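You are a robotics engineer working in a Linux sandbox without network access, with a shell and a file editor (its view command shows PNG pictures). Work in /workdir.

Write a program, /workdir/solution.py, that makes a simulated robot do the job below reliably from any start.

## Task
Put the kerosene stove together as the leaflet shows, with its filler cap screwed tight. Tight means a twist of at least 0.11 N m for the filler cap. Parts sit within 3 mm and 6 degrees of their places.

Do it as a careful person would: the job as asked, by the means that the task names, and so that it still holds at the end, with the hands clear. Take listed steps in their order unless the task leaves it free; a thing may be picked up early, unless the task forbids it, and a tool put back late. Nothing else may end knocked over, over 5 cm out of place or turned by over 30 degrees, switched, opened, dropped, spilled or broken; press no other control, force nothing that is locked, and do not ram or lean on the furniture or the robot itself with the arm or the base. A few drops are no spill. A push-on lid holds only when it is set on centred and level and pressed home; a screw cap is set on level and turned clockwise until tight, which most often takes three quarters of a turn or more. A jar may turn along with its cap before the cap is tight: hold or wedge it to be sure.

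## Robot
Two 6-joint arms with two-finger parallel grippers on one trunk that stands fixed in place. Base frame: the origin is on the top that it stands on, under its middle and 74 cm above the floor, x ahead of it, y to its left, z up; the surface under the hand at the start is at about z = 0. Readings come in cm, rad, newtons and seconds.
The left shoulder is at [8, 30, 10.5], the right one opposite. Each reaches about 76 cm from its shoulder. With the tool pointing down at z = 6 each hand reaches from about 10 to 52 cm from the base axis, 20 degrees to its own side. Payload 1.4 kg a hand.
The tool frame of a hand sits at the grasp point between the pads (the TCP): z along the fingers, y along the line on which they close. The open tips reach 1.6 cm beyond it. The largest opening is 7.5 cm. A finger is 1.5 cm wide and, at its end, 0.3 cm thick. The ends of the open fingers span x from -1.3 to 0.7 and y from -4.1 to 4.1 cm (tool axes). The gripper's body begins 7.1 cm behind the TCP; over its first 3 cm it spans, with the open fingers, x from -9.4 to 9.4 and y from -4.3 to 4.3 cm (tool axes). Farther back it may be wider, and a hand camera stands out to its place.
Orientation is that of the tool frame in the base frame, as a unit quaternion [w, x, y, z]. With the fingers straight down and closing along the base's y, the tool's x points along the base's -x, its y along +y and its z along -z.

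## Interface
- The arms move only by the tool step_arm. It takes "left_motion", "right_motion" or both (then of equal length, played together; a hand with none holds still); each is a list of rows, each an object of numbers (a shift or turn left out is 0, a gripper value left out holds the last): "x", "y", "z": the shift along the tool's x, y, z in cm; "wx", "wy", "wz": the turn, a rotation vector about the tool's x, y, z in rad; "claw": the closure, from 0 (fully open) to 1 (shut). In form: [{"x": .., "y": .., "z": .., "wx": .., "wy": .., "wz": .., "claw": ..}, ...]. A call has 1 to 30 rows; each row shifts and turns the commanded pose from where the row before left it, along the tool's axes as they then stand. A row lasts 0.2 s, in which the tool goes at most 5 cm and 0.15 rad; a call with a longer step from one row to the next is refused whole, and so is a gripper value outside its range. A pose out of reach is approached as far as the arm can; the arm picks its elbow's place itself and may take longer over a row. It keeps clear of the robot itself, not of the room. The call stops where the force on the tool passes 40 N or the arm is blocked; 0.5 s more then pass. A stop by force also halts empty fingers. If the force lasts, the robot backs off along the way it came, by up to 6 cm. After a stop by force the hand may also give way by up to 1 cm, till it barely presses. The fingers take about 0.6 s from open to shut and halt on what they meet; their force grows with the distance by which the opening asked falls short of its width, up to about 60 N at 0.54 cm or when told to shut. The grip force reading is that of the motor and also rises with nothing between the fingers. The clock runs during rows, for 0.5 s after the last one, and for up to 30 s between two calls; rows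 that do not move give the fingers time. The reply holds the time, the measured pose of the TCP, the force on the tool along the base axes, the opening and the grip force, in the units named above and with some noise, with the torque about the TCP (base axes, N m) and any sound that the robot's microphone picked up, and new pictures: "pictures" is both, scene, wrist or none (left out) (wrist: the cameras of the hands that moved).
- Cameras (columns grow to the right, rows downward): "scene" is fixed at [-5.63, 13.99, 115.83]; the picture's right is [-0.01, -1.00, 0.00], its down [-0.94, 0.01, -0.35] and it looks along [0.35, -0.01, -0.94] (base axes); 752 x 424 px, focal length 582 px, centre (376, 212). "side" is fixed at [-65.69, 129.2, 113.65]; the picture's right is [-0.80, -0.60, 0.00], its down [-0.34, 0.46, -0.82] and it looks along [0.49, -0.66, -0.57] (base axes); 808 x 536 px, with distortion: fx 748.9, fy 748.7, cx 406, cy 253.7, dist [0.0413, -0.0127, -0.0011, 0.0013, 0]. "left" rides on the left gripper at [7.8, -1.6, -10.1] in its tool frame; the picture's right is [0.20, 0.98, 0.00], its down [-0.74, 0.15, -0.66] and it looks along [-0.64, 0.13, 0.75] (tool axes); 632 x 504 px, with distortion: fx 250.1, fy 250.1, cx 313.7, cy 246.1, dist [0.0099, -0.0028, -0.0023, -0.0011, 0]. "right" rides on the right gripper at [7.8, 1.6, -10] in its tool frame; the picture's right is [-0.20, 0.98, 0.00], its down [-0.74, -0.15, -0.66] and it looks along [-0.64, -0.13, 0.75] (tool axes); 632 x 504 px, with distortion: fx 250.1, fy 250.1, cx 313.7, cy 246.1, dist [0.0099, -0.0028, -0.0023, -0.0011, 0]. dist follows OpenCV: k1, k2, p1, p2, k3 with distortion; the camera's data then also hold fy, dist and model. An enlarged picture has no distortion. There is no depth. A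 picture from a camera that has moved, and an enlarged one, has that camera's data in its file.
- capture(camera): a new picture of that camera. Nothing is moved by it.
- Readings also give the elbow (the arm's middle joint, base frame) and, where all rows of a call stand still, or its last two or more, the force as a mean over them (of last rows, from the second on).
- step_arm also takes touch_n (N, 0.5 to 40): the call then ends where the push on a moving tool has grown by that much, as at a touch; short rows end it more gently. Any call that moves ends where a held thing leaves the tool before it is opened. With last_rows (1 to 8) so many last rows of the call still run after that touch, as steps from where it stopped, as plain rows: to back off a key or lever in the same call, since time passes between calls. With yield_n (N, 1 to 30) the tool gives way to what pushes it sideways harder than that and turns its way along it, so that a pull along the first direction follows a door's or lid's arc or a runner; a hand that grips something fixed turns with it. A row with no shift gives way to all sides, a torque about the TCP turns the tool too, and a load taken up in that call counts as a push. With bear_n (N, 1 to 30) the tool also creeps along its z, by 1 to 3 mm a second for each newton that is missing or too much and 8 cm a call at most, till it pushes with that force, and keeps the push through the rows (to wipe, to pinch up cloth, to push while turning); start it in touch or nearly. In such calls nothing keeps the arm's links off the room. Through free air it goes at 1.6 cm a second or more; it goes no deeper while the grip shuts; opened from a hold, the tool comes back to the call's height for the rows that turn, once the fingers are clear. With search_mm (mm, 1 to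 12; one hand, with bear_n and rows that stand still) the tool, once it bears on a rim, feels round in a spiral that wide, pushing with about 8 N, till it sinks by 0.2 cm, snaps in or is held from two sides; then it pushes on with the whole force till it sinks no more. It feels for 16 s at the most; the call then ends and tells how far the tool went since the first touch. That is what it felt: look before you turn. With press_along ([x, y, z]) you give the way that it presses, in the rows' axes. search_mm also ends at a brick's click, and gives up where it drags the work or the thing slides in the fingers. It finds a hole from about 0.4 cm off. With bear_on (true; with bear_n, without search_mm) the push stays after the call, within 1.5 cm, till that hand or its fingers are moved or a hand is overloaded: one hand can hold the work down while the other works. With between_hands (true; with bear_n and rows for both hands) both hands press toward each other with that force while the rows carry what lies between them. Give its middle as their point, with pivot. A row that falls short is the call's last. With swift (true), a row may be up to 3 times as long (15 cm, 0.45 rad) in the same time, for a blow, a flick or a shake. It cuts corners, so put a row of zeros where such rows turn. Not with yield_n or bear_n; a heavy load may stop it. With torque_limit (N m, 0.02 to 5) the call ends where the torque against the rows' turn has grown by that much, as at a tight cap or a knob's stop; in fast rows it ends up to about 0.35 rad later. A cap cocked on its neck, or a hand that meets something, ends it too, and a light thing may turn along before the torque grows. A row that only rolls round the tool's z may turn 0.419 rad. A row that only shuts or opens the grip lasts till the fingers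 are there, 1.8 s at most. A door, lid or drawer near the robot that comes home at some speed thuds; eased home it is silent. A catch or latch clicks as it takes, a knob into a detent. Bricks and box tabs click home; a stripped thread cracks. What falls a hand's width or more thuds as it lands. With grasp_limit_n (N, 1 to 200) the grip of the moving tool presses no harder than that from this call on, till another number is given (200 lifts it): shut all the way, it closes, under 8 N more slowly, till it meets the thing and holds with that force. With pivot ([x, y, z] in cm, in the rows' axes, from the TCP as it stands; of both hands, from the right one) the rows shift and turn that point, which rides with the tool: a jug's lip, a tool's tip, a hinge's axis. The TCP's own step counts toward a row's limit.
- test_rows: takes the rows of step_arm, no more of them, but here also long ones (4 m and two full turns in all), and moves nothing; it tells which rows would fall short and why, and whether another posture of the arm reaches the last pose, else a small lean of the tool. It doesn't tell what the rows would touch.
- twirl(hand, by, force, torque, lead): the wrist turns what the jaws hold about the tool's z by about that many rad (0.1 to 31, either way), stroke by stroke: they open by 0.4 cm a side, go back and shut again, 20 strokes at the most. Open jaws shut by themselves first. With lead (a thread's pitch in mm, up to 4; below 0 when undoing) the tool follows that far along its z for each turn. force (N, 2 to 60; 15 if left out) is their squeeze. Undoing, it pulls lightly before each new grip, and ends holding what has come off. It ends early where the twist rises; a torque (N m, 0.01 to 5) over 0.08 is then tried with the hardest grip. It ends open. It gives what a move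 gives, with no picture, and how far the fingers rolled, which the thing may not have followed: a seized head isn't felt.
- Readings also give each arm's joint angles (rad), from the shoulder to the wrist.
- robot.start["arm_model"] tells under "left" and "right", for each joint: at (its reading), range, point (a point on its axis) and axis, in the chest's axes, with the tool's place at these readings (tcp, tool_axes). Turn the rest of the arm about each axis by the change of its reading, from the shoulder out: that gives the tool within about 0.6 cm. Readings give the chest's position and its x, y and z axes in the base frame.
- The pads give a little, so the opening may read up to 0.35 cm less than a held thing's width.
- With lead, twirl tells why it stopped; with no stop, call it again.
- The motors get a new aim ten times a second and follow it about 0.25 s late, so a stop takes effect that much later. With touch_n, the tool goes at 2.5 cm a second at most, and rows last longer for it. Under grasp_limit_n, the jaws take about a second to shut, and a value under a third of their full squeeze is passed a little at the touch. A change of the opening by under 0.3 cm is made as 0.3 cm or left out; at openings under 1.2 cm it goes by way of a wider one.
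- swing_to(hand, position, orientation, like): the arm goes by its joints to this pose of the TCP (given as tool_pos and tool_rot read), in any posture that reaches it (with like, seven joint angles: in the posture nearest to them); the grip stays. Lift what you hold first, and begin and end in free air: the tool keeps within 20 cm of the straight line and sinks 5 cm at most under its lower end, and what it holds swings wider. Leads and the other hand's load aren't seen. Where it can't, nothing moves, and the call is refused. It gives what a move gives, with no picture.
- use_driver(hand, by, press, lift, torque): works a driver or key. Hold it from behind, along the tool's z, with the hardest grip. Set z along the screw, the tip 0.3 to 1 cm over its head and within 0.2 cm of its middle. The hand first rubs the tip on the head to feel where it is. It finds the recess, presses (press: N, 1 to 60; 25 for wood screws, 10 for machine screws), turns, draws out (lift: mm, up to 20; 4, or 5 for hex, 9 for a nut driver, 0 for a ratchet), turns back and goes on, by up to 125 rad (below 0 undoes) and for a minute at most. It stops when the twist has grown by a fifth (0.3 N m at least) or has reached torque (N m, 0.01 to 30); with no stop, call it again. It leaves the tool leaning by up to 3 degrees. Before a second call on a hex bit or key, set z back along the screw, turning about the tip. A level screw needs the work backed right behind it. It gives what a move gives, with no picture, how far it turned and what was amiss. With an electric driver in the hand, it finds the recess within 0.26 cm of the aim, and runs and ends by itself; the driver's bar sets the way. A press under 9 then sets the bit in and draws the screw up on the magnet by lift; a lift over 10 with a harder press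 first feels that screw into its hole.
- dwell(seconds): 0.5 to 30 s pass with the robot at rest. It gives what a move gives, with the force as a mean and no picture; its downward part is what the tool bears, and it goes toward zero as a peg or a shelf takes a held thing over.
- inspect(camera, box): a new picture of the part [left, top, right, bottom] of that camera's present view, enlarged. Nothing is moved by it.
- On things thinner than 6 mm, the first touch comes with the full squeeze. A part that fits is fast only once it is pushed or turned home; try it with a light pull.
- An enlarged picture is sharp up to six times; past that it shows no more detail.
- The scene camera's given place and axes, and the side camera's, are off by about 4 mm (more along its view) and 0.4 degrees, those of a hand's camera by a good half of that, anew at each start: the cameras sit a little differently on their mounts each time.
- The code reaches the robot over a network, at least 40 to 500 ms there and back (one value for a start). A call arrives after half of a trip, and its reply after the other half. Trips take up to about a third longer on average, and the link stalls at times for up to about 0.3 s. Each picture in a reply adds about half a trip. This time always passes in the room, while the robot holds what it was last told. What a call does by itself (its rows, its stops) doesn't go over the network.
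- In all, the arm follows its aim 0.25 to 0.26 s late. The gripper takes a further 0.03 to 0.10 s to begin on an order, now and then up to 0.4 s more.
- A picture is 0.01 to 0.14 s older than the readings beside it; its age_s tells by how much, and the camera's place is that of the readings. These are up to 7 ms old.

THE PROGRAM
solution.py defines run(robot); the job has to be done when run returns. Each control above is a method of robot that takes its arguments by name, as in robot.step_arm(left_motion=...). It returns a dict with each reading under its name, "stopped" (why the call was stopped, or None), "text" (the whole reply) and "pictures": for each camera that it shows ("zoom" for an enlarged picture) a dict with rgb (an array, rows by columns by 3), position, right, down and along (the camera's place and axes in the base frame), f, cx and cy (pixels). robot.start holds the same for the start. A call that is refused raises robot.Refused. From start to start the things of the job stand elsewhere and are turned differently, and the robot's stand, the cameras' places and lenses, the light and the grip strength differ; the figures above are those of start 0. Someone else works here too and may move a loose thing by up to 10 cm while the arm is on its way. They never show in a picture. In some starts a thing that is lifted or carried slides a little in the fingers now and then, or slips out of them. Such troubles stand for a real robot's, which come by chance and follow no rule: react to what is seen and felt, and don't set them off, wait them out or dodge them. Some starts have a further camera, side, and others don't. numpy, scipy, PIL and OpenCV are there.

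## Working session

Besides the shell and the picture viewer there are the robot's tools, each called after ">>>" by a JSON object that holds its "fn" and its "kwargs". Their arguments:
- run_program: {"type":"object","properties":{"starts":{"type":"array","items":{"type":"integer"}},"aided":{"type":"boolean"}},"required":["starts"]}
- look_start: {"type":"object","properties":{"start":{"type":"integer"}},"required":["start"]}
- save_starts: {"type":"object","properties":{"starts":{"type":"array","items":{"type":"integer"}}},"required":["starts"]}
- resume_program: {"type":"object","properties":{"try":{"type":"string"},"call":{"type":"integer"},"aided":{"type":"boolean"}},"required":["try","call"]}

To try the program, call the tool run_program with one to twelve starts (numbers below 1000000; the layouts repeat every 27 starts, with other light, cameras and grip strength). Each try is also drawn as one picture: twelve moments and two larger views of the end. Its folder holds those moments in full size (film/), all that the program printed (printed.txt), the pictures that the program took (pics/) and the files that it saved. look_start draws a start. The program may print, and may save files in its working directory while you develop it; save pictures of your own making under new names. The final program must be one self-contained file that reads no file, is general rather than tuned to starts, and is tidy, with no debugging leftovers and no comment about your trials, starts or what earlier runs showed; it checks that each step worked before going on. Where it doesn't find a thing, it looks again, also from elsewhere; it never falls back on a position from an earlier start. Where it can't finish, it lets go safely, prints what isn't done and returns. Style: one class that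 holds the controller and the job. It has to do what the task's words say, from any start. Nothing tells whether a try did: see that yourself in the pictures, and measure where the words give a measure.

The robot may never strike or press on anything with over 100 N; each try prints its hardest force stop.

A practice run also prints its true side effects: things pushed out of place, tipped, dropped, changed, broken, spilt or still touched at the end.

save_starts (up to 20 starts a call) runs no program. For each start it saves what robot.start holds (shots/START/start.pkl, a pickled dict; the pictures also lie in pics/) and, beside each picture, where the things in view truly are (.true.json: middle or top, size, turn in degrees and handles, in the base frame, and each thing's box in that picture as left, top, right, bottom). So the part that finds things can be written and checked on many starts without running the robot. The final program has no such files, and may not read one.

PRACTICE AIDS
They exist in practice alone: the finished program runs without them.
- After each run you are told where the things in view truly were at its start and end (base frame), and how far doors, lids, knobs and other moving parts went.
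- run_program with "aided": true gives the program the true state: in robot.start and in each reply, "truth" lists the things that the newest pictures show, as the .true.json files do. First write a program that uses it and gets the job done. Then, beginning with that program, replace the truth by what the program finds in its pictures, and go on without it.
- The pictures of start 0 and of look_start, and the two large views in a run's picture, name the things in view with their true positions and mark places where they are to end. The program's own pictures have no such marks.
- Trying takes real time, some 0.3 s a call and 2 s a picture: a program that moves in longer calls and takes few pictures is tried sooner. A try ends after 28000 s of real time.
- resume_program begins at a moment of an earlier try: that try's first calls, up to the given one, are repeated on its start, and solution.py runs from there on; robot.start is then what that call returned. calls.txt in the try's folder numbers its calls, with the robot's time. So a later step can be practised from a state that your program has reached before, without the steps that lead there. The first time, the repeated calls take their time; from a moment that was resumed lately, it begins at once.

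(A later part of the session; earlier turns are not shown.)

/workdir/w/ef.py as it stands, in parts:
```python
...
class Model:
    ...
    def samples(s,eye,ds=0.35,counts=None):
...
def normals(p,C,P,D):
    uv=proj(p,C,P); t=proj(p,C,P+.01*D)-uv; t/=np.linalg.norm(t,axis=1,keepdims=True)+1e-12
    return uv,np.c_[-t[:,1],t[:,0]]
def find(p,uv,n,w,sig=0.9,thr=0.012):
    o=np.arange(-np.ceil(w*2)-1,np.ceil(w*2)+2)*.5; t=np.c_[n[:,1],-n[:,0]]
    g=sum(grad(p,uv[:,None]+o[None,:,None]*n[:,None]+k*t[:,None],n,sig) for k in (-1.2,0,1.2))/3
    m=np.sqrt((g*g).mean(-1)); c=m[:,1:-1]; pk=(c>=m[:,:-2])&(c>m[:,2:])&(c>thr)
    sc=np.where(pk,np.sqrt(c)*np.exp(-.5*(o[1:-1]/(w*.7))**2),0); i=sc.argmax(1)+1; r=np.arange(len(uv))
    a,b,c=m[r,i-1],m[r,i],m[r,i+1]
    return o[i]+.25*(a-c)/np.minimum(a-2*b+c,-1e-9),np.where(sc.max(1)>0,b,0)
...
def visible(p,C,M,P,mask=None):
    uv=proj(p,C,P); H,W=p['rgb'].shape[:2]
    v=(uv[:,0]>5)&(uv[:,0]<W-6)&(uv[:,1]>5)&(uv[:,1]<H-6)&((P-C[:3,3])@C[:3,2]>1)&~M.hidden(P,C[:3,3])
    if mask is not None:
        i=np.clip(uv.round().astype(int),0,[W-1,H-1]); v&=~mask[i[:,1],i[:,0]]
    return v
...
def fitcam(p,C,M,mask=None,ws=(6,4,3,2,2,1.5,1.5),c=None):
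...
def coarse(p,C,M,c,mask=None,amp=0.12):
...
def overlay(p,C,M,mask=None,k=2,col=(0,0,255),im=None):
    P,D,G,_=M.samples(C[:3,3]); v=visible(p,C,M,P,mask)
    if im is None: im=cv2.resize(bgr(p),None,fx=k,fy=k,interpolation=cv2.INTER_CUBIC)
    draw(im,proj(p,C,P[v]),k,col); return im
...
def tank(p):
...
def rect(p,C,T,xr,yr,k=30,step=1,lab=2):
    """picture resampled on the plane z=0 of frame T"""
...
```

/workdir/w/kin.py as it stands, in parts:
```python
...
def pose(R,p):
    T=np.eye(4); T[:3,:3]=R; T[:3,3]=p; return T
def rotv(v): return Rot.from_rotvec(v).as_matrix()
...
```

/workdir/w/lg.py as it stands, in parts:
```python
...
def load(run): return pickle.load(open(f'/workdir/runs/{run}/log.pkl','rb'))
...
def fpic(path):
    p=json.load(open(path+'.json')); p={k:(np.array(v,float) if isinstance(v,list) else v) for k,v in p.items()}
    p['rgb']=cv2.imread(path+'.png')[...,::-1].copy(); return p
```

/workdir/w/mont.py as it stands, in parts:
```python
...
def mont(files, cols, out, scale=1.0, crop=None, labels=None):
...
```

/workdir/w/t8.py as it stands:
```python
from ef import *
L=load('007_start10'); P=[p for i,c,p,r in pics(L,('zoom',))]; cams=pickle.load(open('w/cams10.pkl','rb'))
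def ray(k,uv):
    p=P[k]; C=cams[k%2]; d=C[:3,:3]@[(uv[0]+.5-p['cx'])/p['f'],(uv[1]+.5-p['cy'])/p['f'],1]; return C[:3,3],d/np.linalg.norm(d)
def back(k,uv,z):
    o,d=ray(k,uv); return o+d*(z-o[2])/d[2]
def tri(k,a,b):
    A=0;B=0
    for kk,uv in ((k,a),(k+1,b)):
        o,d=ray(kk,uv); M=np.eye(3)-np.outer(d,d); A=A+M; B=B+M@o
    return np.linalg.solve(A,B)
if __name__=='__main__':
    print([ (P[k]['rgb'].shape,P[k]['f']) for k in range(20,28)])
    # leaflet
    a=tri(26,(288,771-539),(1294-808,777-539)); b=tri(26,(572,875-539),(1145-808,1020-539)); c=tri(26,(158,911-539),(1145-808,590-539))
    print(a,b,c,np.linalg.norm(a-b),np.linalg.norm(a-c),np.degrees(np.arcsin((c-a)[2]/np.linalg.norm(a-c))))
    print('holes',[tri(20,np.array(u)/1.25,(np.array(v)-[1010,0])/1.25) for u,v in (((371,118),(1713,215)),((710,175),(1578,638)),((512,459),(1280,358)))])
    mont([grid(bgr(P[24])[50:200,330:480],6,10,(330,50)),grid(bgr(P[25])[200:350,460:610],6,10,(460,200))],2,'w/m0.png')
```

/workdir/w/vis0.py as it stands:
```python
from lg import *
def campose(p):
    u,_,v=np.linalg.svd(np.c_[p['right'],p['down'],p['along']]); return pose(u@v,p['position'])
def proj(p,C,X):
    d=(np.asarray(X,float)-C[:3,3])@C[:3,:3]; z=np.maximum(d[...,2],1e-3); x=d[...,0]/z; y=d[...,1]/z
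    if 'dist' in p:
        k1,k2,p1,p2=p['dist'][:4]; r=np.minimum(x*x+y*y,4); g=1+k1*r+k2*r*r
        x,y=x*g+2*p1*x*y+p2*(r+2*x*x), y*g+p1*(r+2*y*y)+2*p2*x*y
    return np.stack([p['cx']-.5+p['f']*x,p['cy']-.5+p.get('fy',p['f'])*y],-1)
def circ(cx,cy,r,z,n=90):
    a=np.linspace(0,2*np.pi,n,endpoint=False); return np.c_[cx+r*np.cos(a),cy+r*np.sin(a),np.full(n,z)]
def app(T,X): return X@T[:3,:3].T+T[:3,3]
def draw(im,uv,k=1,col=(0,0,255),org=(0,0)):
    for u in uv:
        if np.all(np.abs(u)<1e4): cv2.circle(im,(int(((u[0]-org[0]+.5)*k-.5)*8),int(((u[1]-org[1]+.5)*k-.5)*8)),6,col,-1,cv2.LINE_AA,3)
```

View /workdir/w/m0.png

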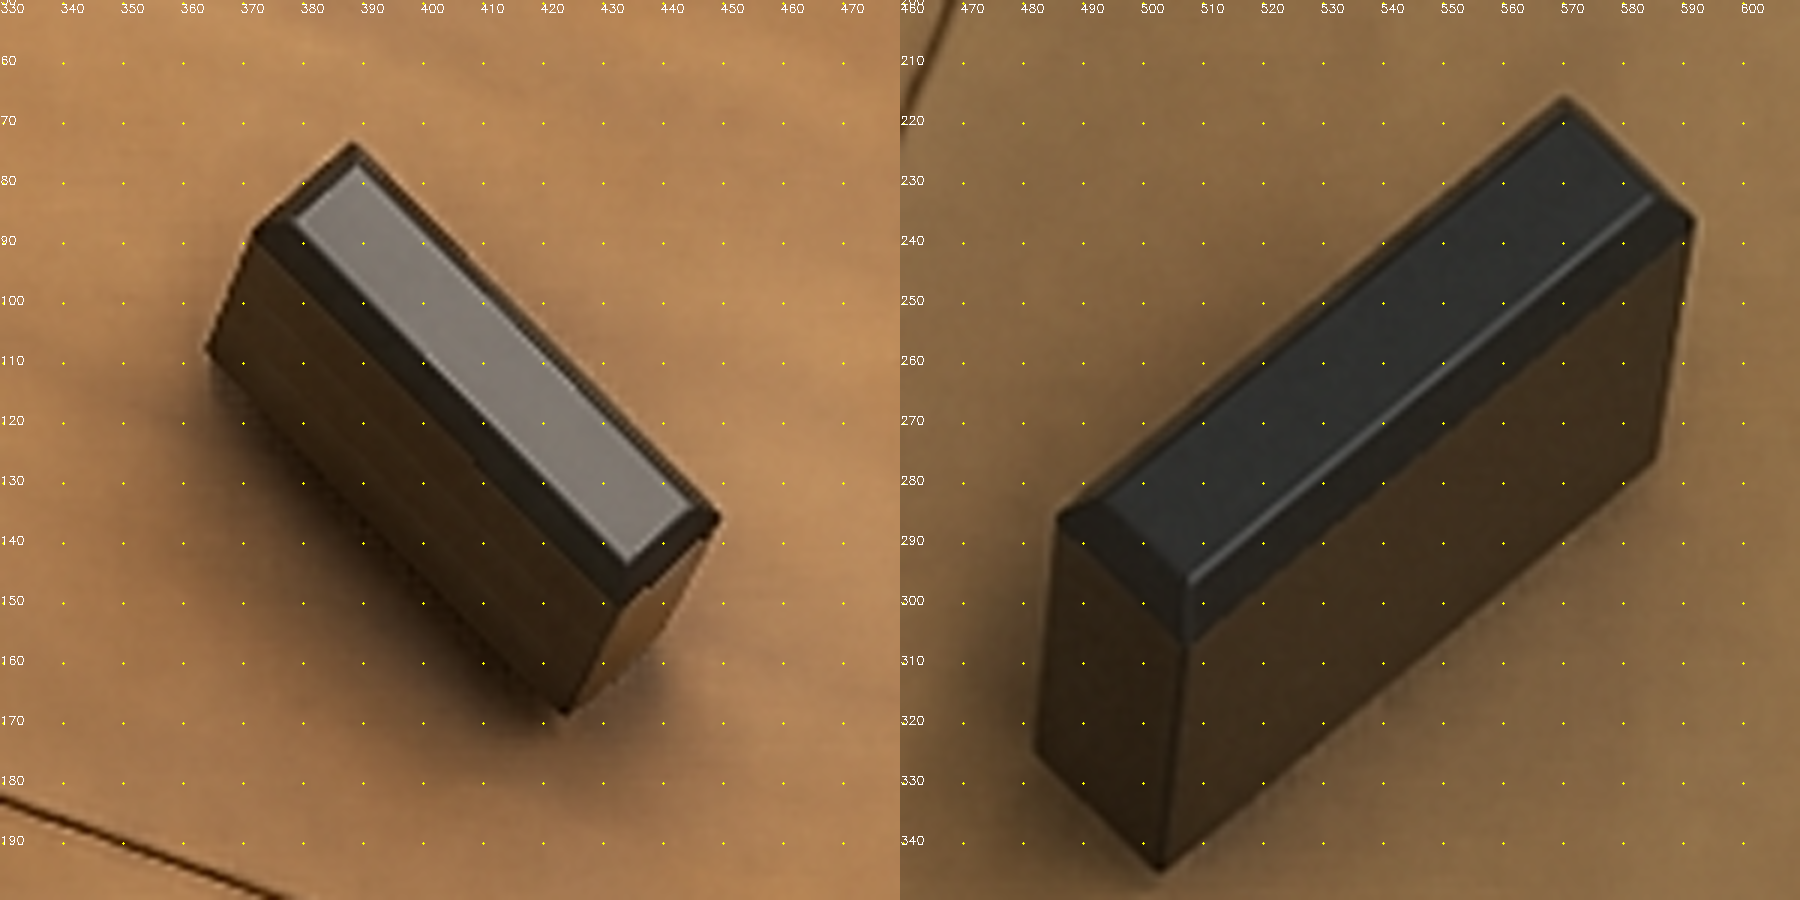

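```bash
cd /workdir; cat > w/t9.py <<'E'
from t8 import *
# support
f=lambda a,b:tri(24,(330+a[0]/6-.5,50+a[1]/6-.5),(460+(b[0]-900)/6-.5,200+b[1]/6-.5))
# scene picture is turned by about 180 deg against side
for nm,a,b in (('sh1',(720,517),(1057,517)),('sh2',(620,602),(1187,642)),('sh1b',(720,517),(1187,642)),('sh2b',(620,602),(1057,517)),('t',(628,562),(1105,503)),('t2',(692,507),(1188,580)),('t3',(358,163),(1652,197)),('sh3',(353,143),(1697,220)),('sh4',(253,232),(1566,95)),('bot',(567,715),(1035,752))):
    print(nm,f(a,b))
g=lambda b:back(25,(460+(b[0]-900)/6-.5,200+b[1]/6-.5),0)
a,b,c=g((1035,752)),g((1160,872)),g((1657,460)); print(a,b,c,np.linalg.norm(a-b),np.linalg.norm(c-b))
def fitpar(build,par,free,views,ws=(6,4,3,2,1.5,1.5)):
    par=dict(par)
    for w in ws:
        M=build(par); Ms=[build({**par,k:par[k]+1e-4}) for k in free]
        H=np.eye(len(free))*20; b=np.zeros(len(free)); q=[]
        for p,C,mask in views:
            X,D,G,cn=M.samples(C[:3,3],ds=.15); v=visible(p,C,M,X,mask)
            uv,n=normals(p,C,X[v],D[v]); d,m=find(p,uv,n,w)
            J=np.stack([((proj(p,C,m_.samples(C[:3,3],counts=cn)[0][v])-uv)*n).sum(1)/1e-4 for m_ in Ms],1)
            W=np.minimum(m/.04,1)/(1+(d/(w*.35))**2); H+=J.T@(J*W[:,None]); b+=J.T@(W*d); q.append(np.mean((m>0)&(abs(d)<.7)))
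        for k,v in zip(free,np.linalg.solve(H,b)): par[k]+=v
    print({k:round(float(par[k]),3) for k in free},np.round(q,2))
    return par
def rectl(c,a,u0,u1,w,z):
    R=rz(a); K=[R@[u,v,z]+[c[0],c[1],0] for u,v in ((u0,-w),(u1,-w),(u1,w),(u0,w))]
    return [(K[i],K[(i+1)%4]) for i in range(4)]
def plate(p):
    M=Model(); g=p.get; x,y=g('x'),g('y')
    M.rings+=[(x,y,g('R'),g('H')),(x,y,g('Ri'),g('H')),(x,y,g('R'),0),(x,y,g('Ri'),g('t')),(x,y,g('r'),g('t')),(x,y,g('r'),0)]
    M.tubes+=[(x,y,g('Ri'),g('R'),-.1,g('H')),(x,y,g('r'),g('R'),-.1,g('t'))]
    for k in range(3):
        a=g('a')+k*2*np.pi/3; M.rings+=[(x+g('hr')*np.cos(a),y+g('hr')*np.sin(a),g('h'),g('t'))]
        M.lines+=rectl((x,y),a+np.pi/3,g('u0'),g('u1'),g('w'),g('sz'))+rectl((x,y),a+np.pi/3,g('v0'),g('v1'),g('wo'),g('sz'))
    return M
if __name__=='__main__':
    c=np.mean([[41.056,5.766],[37.628,22.626],[53.922,17.201]],0)
    par=dict(x=c[0],y=c[1],a=np.arctan2(17.201-c[1],53.922-c[0]),R=13,Ri=12.7,H=2,t=.4,r=6.8,hr=9.93,h=.52,u0=7.3,u1=11.9,w=.65,v0=7,v1=12.2,wo=.95,sz=1.2)
    V=[(P[k],cams[k%2],None) for k in (20,21)]
    ims=[overlay(p,C,plate(par),k=2) for p,C,_ in V]; mont([ims[0][:,400:1350],ims[1][100:,200:1400]],2,'w/m0.png',.9)
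E
python3 w/t9.py
```

```text
sh1 [11.501 -7.396  4.915]
sh2 [11.134 -8.042  1.822]
sh1b [10.82  -7.456  3.376]
sh2b [11.819 -7.975  3.399]
t [11.552 -8.038  3.66 ]
t2 [10.919 -7.71   3.675]
t3 [  9.103 -11.196   3.665]
sh3 [  8.833 -11.294   3.349]
sh4 [  9.86  -11.813   3.38 ]
bot [11.824 -7.946  0.077]
[11.834 -7.98   0.   ] [10.831 -7.481  0.   ] [  8.825 -11.302   0.   ] 1.1206486016738617 4.315677118284831
```

View /workdir/w/m0.png

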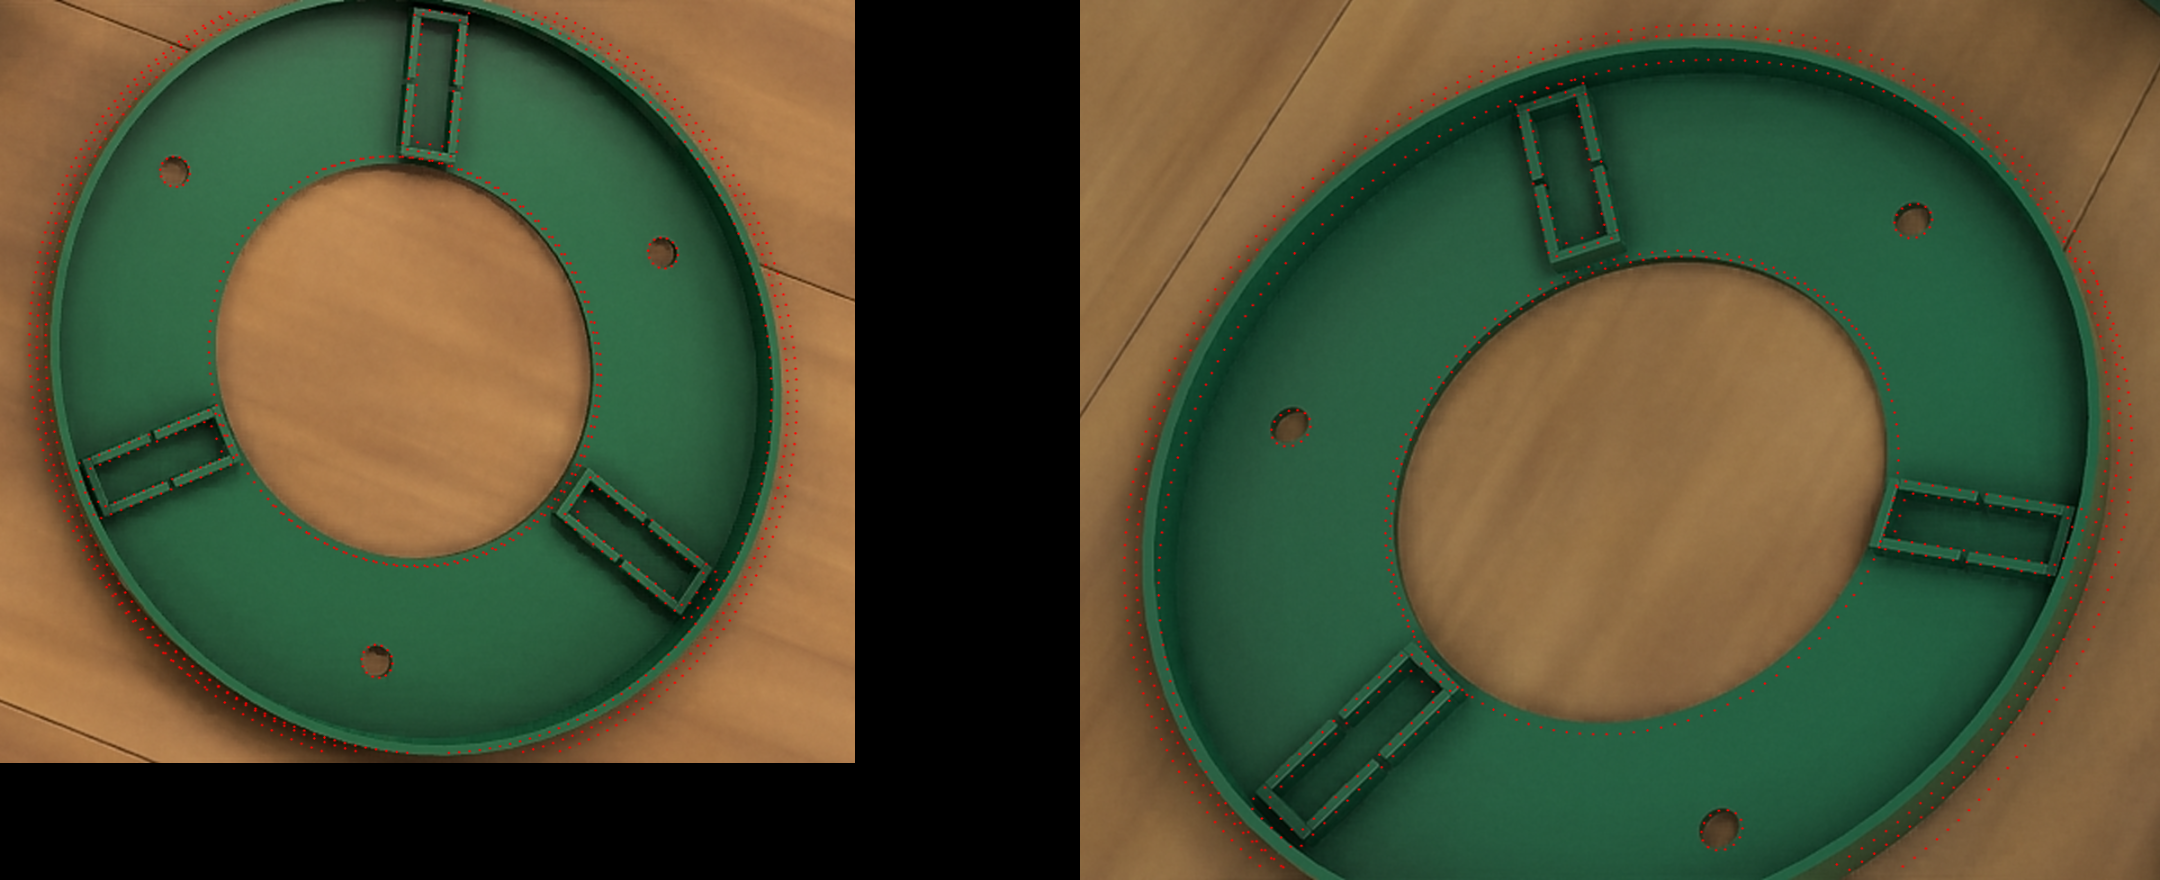

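```bash
cd /workdir; sed -i '2,7d' w/t9.py; sed -i '/^g=lambda b/d;/^a,b,c=g/d' w/t9.py; head -5 w/t9.py; cat > w/t10.py <<'E'
from t9 import *
c=np.mean([[41.056,5.766],[37.628,22.626],[53.922,17.201]],0)
par=dict(x=c[0],y=c[1],a=np.arctan2(17.201-c[1],53.922-c[0]),R=12.55,Ri=12.25,H=1.8,t=.4,r=6.55,hr=9.93,h=.5,u0=7.1,u1=11.7,w=.62,v0=6.8,v1=12.0,wo=.92,sz=1.3)
V=lambda k:[(P[i],cams[i%2],None) for i in (k,k+1)]
par=fitpar(plate,par,list(par),V(20),ws=(3,3,2,2,1.5,1.5))
ims=[overlay(P[21],cams[1],plate(par),k=2)[100:700,800:1400]]
def cap(p):
    M=Model(); g=p.get; x,y=g('x'),g('y'); M.rings+=[(x,y,g('r1'),g('h')),(x,y,g('r'),0)]; M.sides+=[(x,y,g('r'),0,g('h')-.2)]; M.tubes+=[(x,y,0,g('r'),-.1,g('h')-.15)]; return M
t=tri(24,(528,325),(1067-808,422)); print(t)
par=fitpar(cap,dict(x=t[0],y=t[1],r=1.55,r1=1.45,h=t[2]),['x','y','r','r1','h'],V(22)+V(24),ws=(4,3,2,2,1.5))
ims.append(cv2.resize(overlay(P[25],cams[1],cap(par),k=4)[1450:2050,740:1340],(600,600)))
def ring(p):
    M=Model(); g=p.get; x,y=g('x'),g('y'); M.rings+=[(x,y,g('R'),g('h')),(x,y,g('r'),g('h')),(x,y,g('R'),0),(x,y,g('r'),0)]; M.sides+=[(x,y,g('R'),0,g('h'))]; M.tubes+=[(x,y,g('r'),g('R'),-.1,g('h'))]; return M
T=L[0][2]['truth']
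for k,nm in ((10,'drum'),(12,'wide'),(14,'narrow')):
    t=[t for t in T if nm in t['name']][0]; print(t['centre'],t['size'])
    par=fitpar(ring,dict(x=t['centre'][0],y=t['centre'][1],R=t['size'][0]/2,r=t['size'][0]/2-.28,h=t['size'][2]),['x','y','R','r','h'],V(k),ws=(4,3,2,2,1.5))
    im=overlay(P[k+1],cams[1],ring(par),k=1); ims.append(im[:,100:700])
mont(ims,3,'w/m0.png',.9)
E
python3 w/t10.py
```

```text
from t8 import *
def fitpar(build,par,free,views,ws=(6,4,3,2,1.5,1.5)):
    par=dict(par)
    for w in ws:
        M=build(par); Ms=[build({**par,k:par[k]+1e-4}) for k in free]
{'x': 44.219, 'y': 15.171, 'a': 0.201, 'R': 12.493, 'Ri': 12.191, 'H': 2.101, 't': 0.497, 'r': 6.553, 'hr': 9.929, 'h': 0.502, 'u0': 7.068, 'u1': 11.587, 'w': 0.68, 'v0': 6.771, 'v1': 11.896, 'wo': 0.967, 'sz': 1.262} [0.82 0.86]
[17.954 -0.746  1.479]
{'x': 17.949, 'y': -0.695, 'r': 1.572, 'r1': 1.507, 'h': 1.465} [0.64 0.69 0.64 0.66]
[38.5, -43.0, 3.9] [15.6, 15.6, 7.8]
{'x': 38.515, 'y': -42.884, 'R': 7.751, 'r': 7.564, 'h': 7.861} [0.29 0.25]
[34.5, -65.6, 4.9] [11.9, 11.9, 9.8]
{'x': 34.56, 'y': -65.549, 'R': 5.894, 'r': 5.667, 'h': 9.729} [0.19 0.25]
[53.0, -24.4, 5.7] [5.7, 5.7, 11.4]
{'x': 52.87, 'y': -24.298, 'R': 2.813, 'r': 2.52, 'h': 11.378} [0.7  0.79]
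```

View /workdir/w/m0.png

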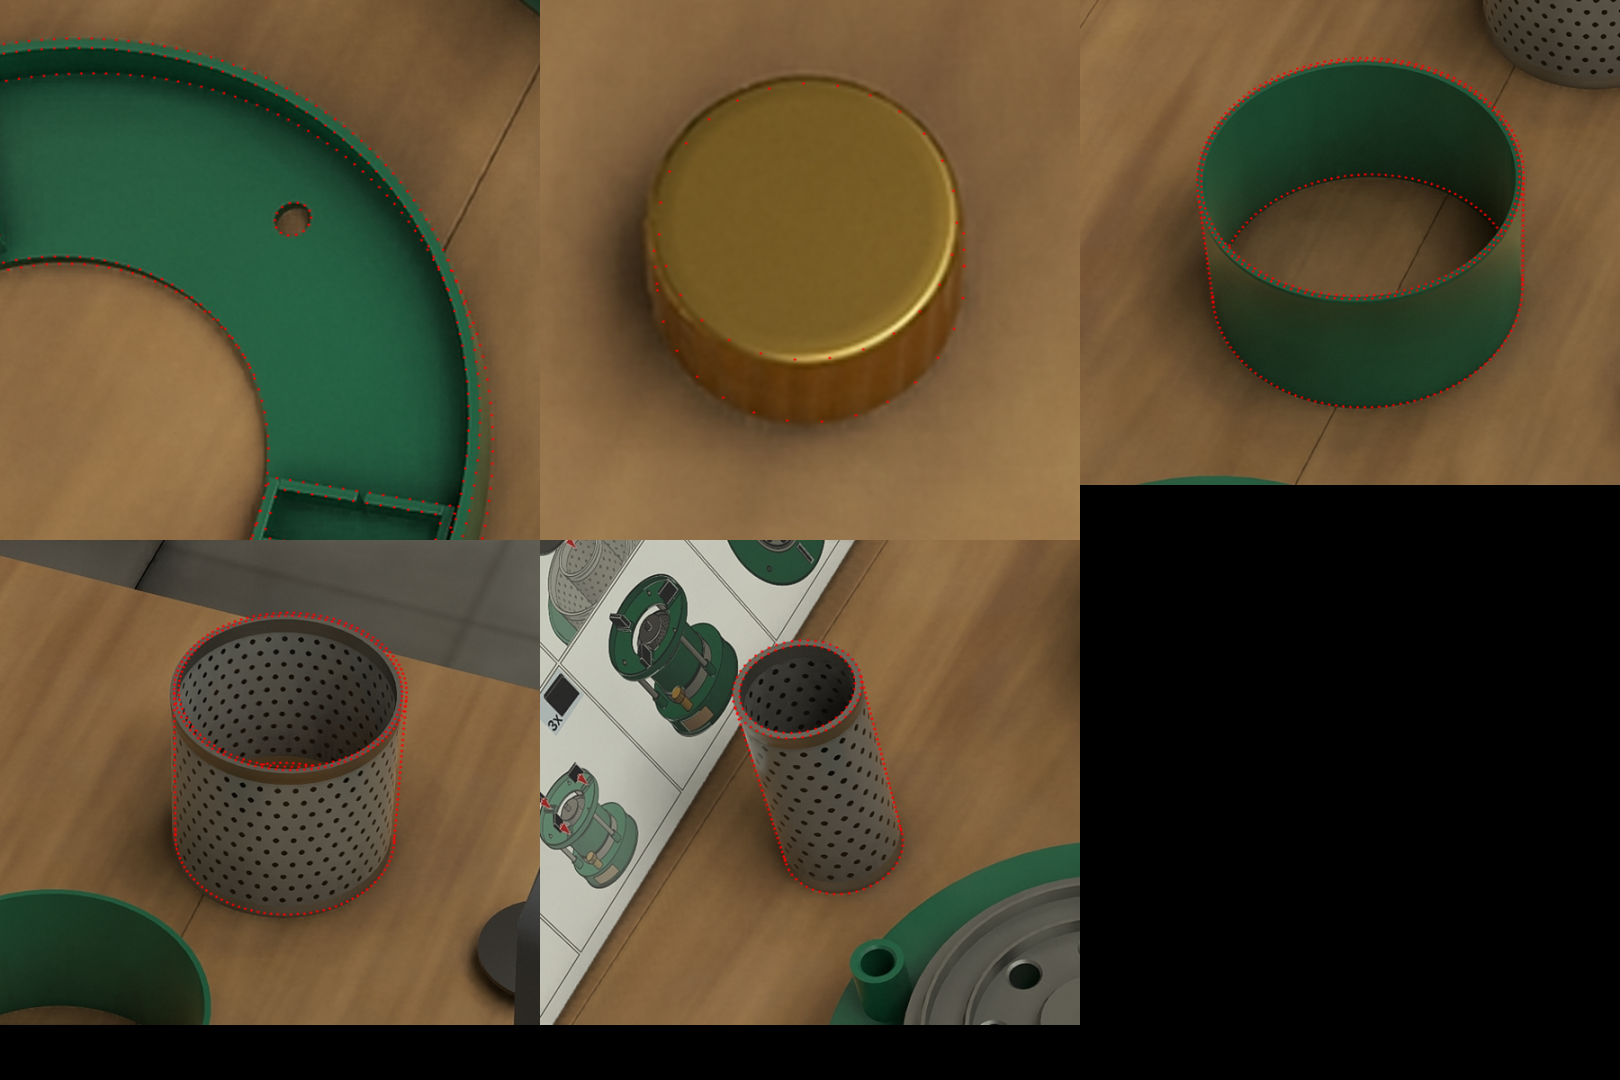

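```bash
cd /workdir; cat > w/t11.py <<'E'
from t9 import *
import json
F=lambda i:fpic('runs/004_start22/pics/%03d_zoom'%i)
T=json.load(open('shots/22/pics/000_scene.true.json')); T=T if isinstance(T,list) else list(T.values())[0]
for t in T: print(t['name'],t['centre'],t.get('yaw'))
mont([bgr(F(i)) for i in (13,17,18)]+[bgr(F(i)) for i in (2,6,7)],3,'w/m0.png',.75)
E
python3 w/t11.py
```

```text
Traceback (most recent call last):
  File "/workdir/w/t11.py", line 5, in <module>
    for t in T: print(t['name'],t['centre'],t.get('yaw'))
             ^
TypeError: 'float' object is not iterable
```

View /workdir/w/m0.png

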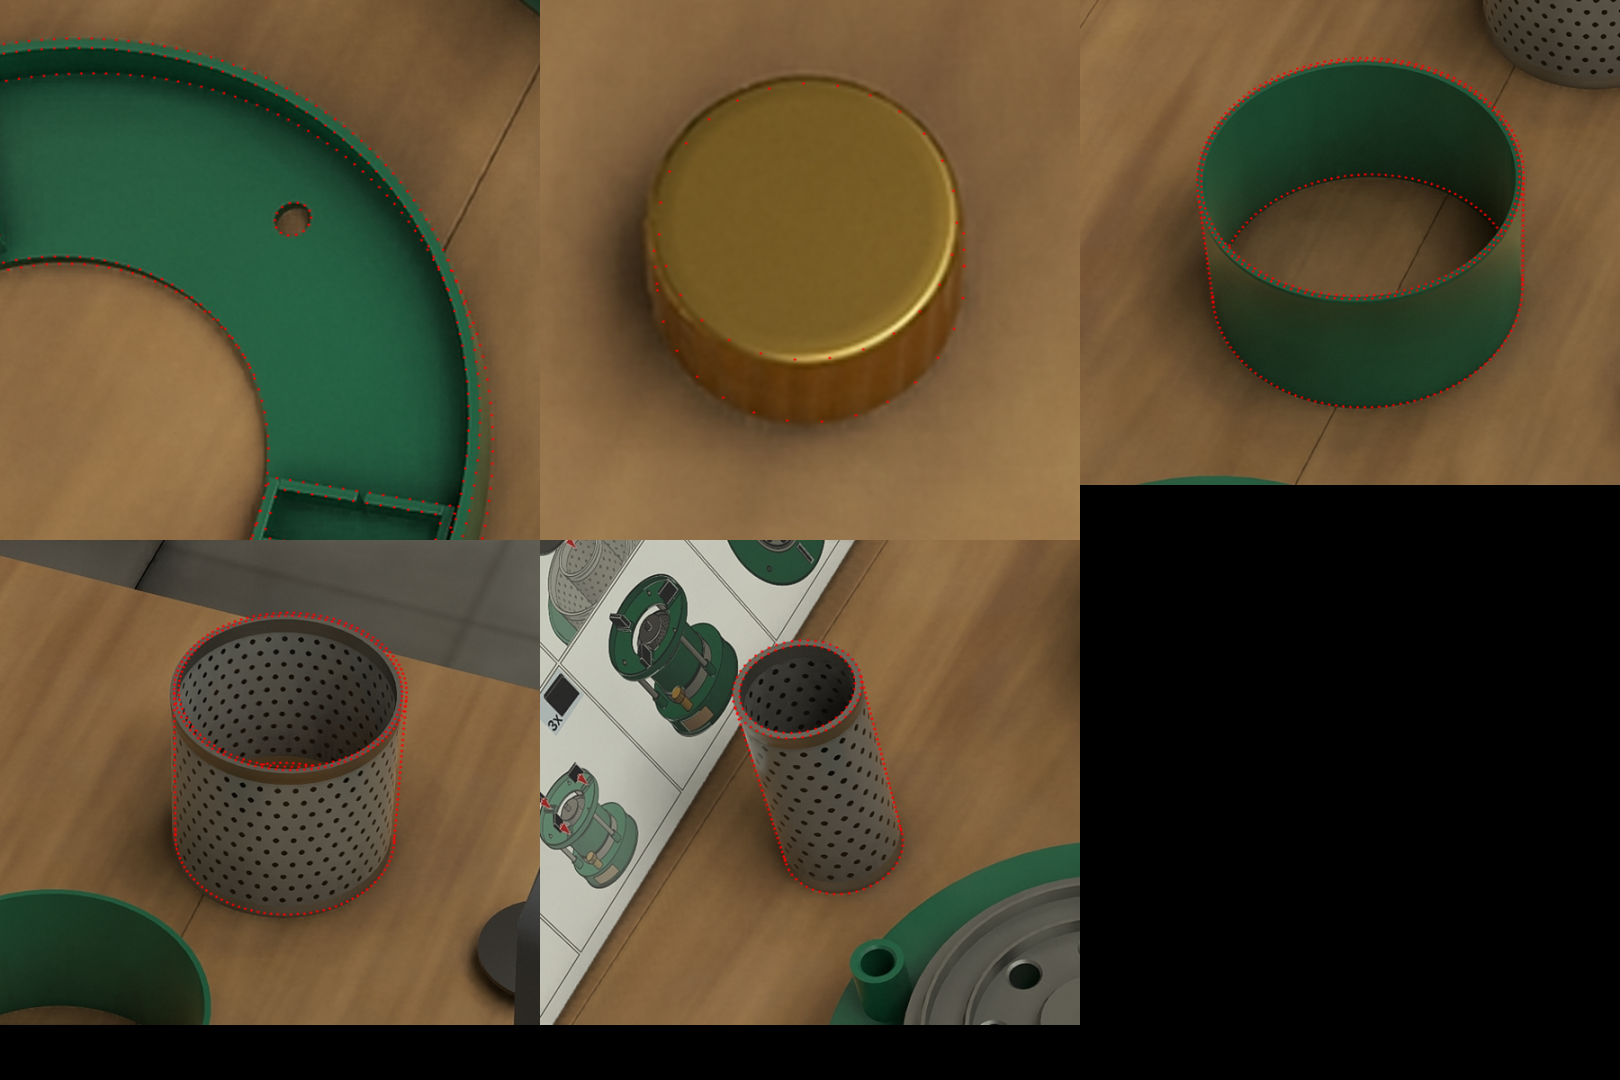

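```bash
cd /workdir; python3 - <<'E'
import json
T=json.load(open('shots/22/pics/000_scene.true.json')); print(T.keys())
for k,v in T.items():
    if isinstance(v,list):
        for t in v: print(t['name'],t['centre'],t.get('yaw'))
E
sed -i '/^T=/d;/^for t/d' w/t11.py; python3 w/t11.py
```

```text
dict_keys(['time_s', 'things'])
stove tank [38.2, -12.7, 5.2] -82.0
wick tube [25.5, -35.1, 4.0] -82.0
wick tube [26.0, -38.6, 4.0] -82.0
wick tube [26.5, -42.2, 4.0] -82.0
wick tube [27.0, -45.8, 4.0] -82.0
wick tube [29.9, -34.5, 4.0] -82.0
wick tube [30.4, -38.1, 4.0] -82.0
wick tube [30.9, -41.6, 4.0] -82.0
wick tube [31.4, -45.2, 4.0] -82.0
draught drum [45.2, -40.5, 3.9] -80.0
wide burner sleeve [45.1, -65.4, 4.9] -61.0
narrow burner sleeve [16.4, -47.9, 5.7] -129.0
flame spreader [13.0, -7.2, 1.5] 98.0
stove leg [21.3, 14.1, 8.3] -81.0
stove leg [22.0, 10.2, 8.3] -81.0
stove leg [22.6, 6.2, 8.3] -81.0
```

View /workdir/w/m0.png

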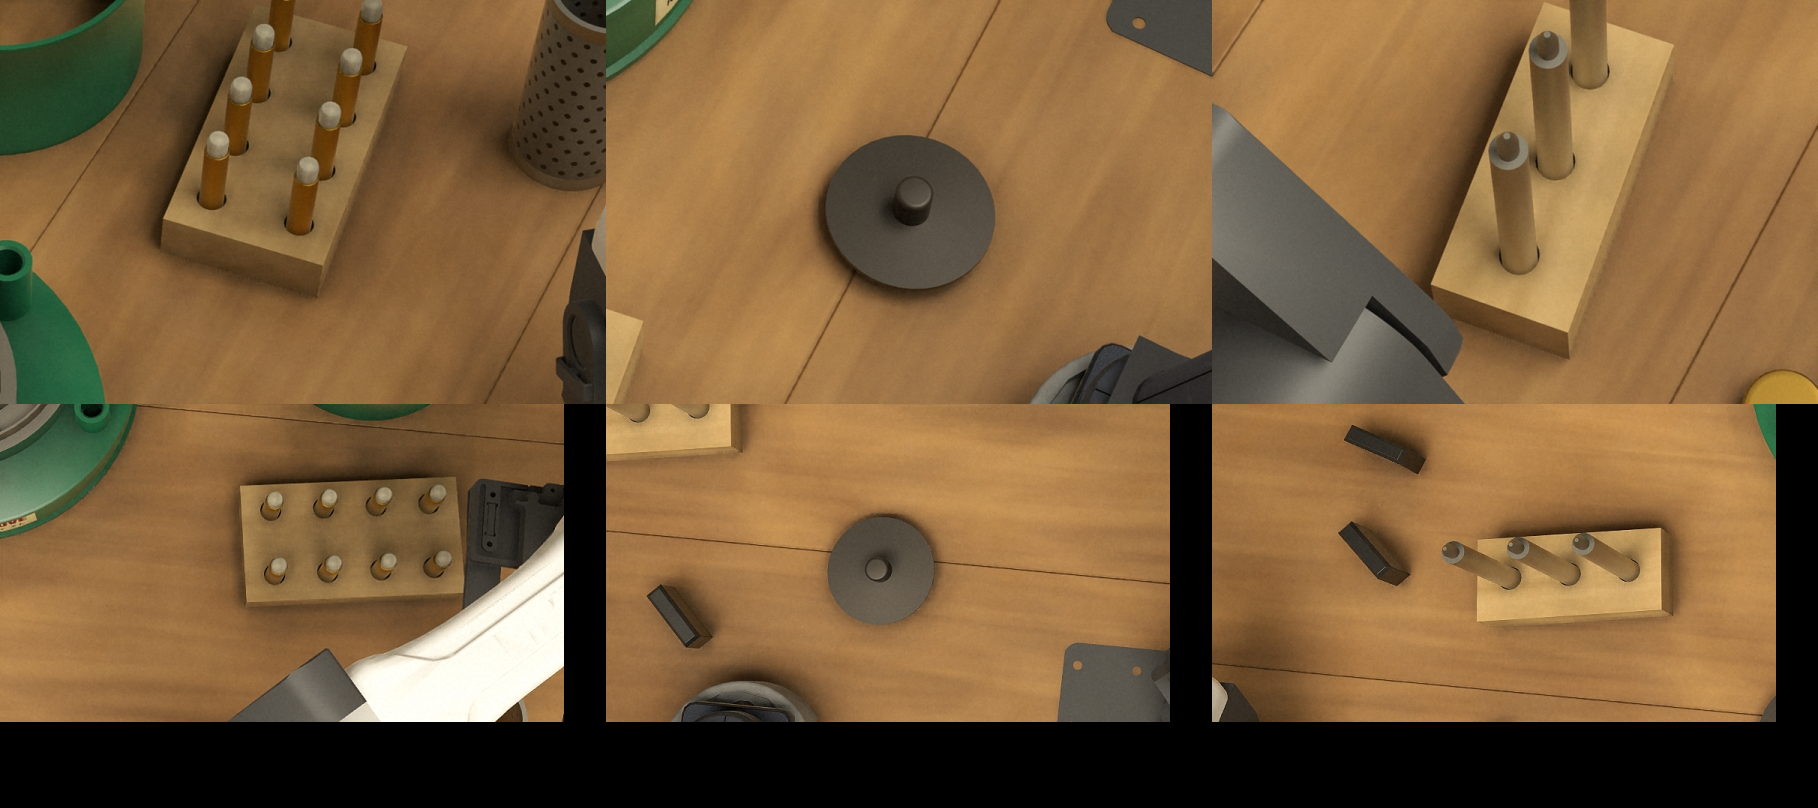

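```bash
cd /workdir; cat > w/t12.py <<'E'
from t9 import *
from scipy.optimize import least_squares
F=lambda i:fpic('runs/004_start22/pics/%03d_zoom'%i)
M=tank(pickle.load(open('w/tp2.pkl','rb'))); T=pose(rz(np.radians(-82)),[38.2,-12.7,0]); cs=[]
for k in (1,11):
    p=F(k); C0=inv(T)@campose(p); C=coarse(p,C0,M,np.array([0,0,8.]),amp=.03); C,q,n=fitcam(p,C,M)
    X=M.samples(C[:3,3])[0]; u=proj(p,C,X)
    f=lambda x:np.r_[(proj(p,C0@pose(rotv(x[:3]),x[3:6]),app(pose(rz(x[6]),0),X))-u).ravel()*.1,x[:3]/.007,x[3:6]/.4,x[6]/.005]
    x=least_squares(f,np.zeros(7)).x; print(q,x); cs.append(T@C0@pose(rotv(x[:3]),x[3:6]))
def ray2(k,uv):
    p=F(k); C=cs[k>10]; d=C[:3,:3]@[(uv[0]+.5-p['cx'])/p['f'],(uv[1]+.5-p['cy'])/p['f'],1]; return C[:3,3],d/np.linalg.norm(d)
def tr(k,a,l,b):
    A=0;B=0
    for kk,uv in ((k,a),(l,b)):
        o,d=ray2(kk,uv); M=np.eye(3)-np.outer(d,d); A=A+M; B=B+M@o
    return np.linalg.solve(A,B)
S=lambda u,c,r:((u[0]-606*c)/.75,(u[1]-404*r)/.75)
K=[tr(13,S(a,0,0),2,S(b,0,1)) for a,b in (((164,219),(240,486)),((322,265),(247,602)),((407,47),(466,594)))]; print(K,np.linalg.norm(K[0]-K[1]),np.linalg.norm(K[2]-K[1]))
K=[tr(18,S(a,2,0),7,S(b,2,1)) for a,b in (((1568,333),(1477,621)),((1673,45),(1663,610)),((1546,3),(1661,528)))]; print(K,np.linalg.norm(K[0]-K[1]),np.linalg.norm(K[2]-K[1]))
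def spr(p):
    M=Model(); g=p.get; x,y=g('x'),g('y'); M.rings+=[(x,y,g('R'),g('z')),(x,y,g('k'),g('zk')),(x,y,g('k1'),3.0)]; M.sides+=[(x,y,g('k'),g('zk'),2.8)]; M.tubes+=[(x,y,0,g('k'),0,2.9)]; return M
V=[(F(6),cs[0],None),(F(17),cs[1],None)]
par=fitpar(spr,dict(x=13,y=-7.2,R=3.6,z=1.1,k=.8,zk=1.3,k1=.7),['x','y','R','z','k','zk','k1'],V,ws=(5,4,3,2,2,1.5))
def vert(k,c,xr,yr,s):
    p=F(k); C=cs[k>10]; a=np.arctan2(c[1]-C[1,3],c[0]-C[0,3])
    return rect(p,C,pose(rz(a)@np.array([[0,0,-1],[-1,0,0],[0,1,0.]]),[c[0],c[1],0]),xr,yr,s,lab=1)
ims=[overlay(F(17),cs[1],spr(par),k=2)[300:840,550:1090],vert(13,(25.5,-35.1),(-1.5,1.5),(2,8),90),vert(18,(21.3,14.1),(-1.5,1.5),(11,17),90)]
cv2.imwrite('w/m0.png',np.hstack(ims))
E
python3 w/t12.py
```

```text
0.7203907203907204 [ 0.001  0.004 -0.001 -0.065 -0.254  0.954 -0.   ]
0.6651406147809026 [ 0.     0.002  0.003 -0.094 -0.112  1.122  0.002]
[array([ 31.379, -32.211,   2.502]), array([ 23.56 , -33.288,   2.511]), array([ 25.487, -47.93 ,   2.359])] 7.892504152084655 14.768564579662307
[array([18.385, 15.653,  3.456]), array([20.324,  3.441,  3.284]), array([25.744,  4.336,  3.41 ])] 12.36669887191678 5.494492193676549
{'x': 13.138, 'y': -7.155, 'R': 3.569, 'z': 1.312, 'k': 0.791, 'zk': 1.477, 'k1': 0.663} [0.93 0.89]
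```

View /workdir/w/m0.png

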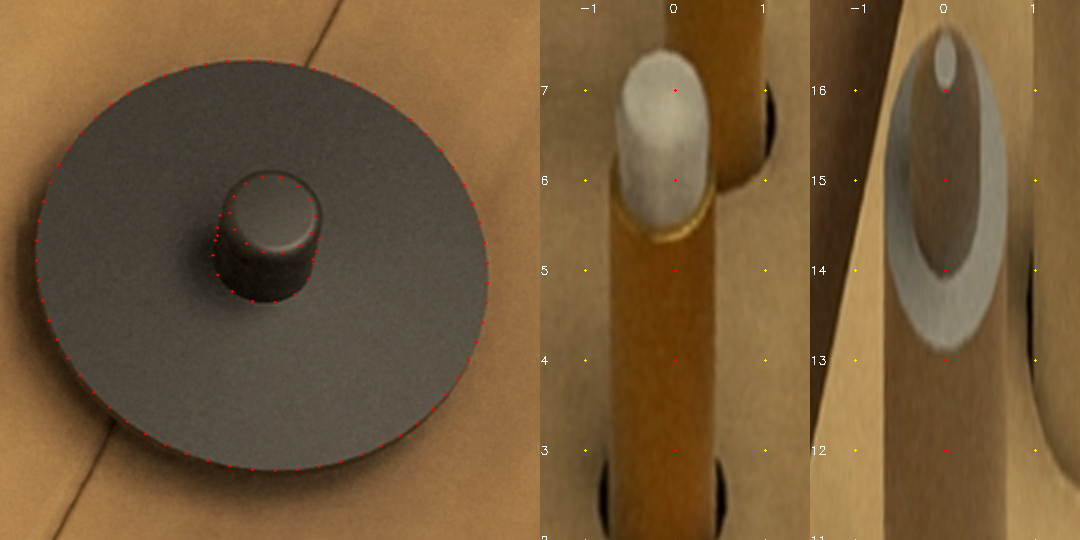

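```bash
cd /workdir
cat > w/t13.py <<'E'
from ef import *
ims=[]
for s in range(27):
    r=pickle.load(open(f'shots/{s}/start.pkl','rb')); p=r['pictures']['scene']
    print(s,'side' in r['pictures'],np.round(p['position']),round(p['f']),np.round(p['along'],2),np.round(r['left_tool_pos']),np.round(r['right_tool_pos']))
    C=campose(p); X,Y=np.meshgrid(np.arange(95,-95,-.55),np.arange(95,-25,-.55)); uv=proj(p,C,np.stack([Y,X,0*X],-1)).astype(np.float32)
    ims.append(cv2.remap(bgr(p),uv,None,cv2.INTER_LINEAR))
mont(ims,5,'w/m0.png',labels=list(range(27)))
E
python3 w/t13.py
```

```text
0 True [ -6.  14. 116.] 582 [ 0.35 -0.01 -0.94] [39. 30. 12.] [ 39. -30.  13.]
1 True [  0.   3. 122.] 439 [ 0.22  0.1  -0.97] [39. 30. 13.] [ 40. -30.  13.]
2 True [ -5. -53. 114.] 403 [ 0.28  0.15 -0.95] [40. 30. 13.] [  9. -64.  13.]
3 True [  9.  31. 115.] 472 [ 0.15 -0.15 -0.98] [39. 30. 12.] [ 40. -30.  12.]
4 True [ 12.  23. 121.] 454 [ 0.1  -0.11 -0.99] [40. 30. 11.] [ 40. -30.  12.]
5 True [-15. -15. 117.] 501 [ 0.34 -0.07 -0.94] [40. 30. 12.] [ 40. -30.  12.]
6 True [  5.  20. 117.] 365 [ 0.15 -0.27 -0.95] [40. 30. 12.] [ 18. -53.  12.]
7 True [  5. -57. 123.] 401 [ 0.18  0.17 -0.97] [39. 30. 13.] [  9. -64.  13.]
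8 True [ -5.  14. 122.] 560 [ 0.25  0.03 -0.97] [40. 30. 12.] [ 40. -30.  12.]
9 True [  5.  44. 123.] 424 [ 0.16 -0.14 -0.98] [40. 30. 12.] [ 40. -30.  12.]
10 True [ 49. -13. 119.] 414 [-0.25 -0.09 -0.96] [40. 30. 13.] [  9. -64.  13.]
11 True [  7.  35. 118.] 460 [ 0.14 -0.21 -0.97] [40. 30. 12.] [ 40. -30.  13.]
12 True [ 11.  22. 123.] 508 [ 0.13 -0.   -0.99] [40. 30. 13.] [ 40. -30.  11.]
13 True [ -0.  16. 118.] 368 [ 0.16 -0.23 -0.96] [40. 30. 12.] [ 19. -53.  12.]
14 True [ 18.  21. 118.] 363 [ 0.01 -0.08 -1.  ] [40. 30. 12.] [ 40. -30.  12.]
15 True [  5.  18. 121.] 484 [ 0.17 -0.15 -0.97] [40. 30. 13.] [ 40. -30.  13.]
16 True [ -3.   1. 115.] 384 [ 0.25  0.13 -0.96] [40. 30. 12.] [ 40. -30.  12.]
17 True [ -1.  15. 123.] 489 [ 0.21 -0.08 -0.97] [40. 30. 12.] [ 40. -30.  12.]
18 True [  8. -15. 124.] 466 [ 0.17 -0.13 -0.98] [40. 30. 12.] [ 40. -30.  12.]
19 True [ 19.  54. 109.] 457 [ 0.05 -0.36 -0.93] [40. 30. 13.] [ 40. -30.  13.]
20 True [  9.  41. 118.] 477 [ 0.17 -0.2  -0.96] [40. 30. 12.] [ 40. -30.  12.]
21 True [ -0.  23. 123.] 582 [ 0.19 -0.01 -0.98] [40. 30. 12.] [ 40. -30.  12.]
22 True [  7. -28. 125.] 402 [ 0.22  0.02 -0.97] [39. 30. 11.] [ 18. -53.  13.]
23 True [ 18.  21. 120.] 453 [ 0.15 -0.06 -0.99] [40. 29. 12.] [ 40. -29.  13.]
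24 True [ -0.   8. 120.] 463 [ 0.21 -0.17 -0.96] [40. 30. 12.] [ 17. -54.  13.]
25 True [ -7.  -3. 127.] 491 [ 0.24  0.02 -0.97] [40. 30. 13.] [ 40. -30.  13.]
26 True [ 12.  45. 121.] 406 [ 0.09 -0.28 -0.96] [40. 30. 12.] [ 40. -30.  12.]
```

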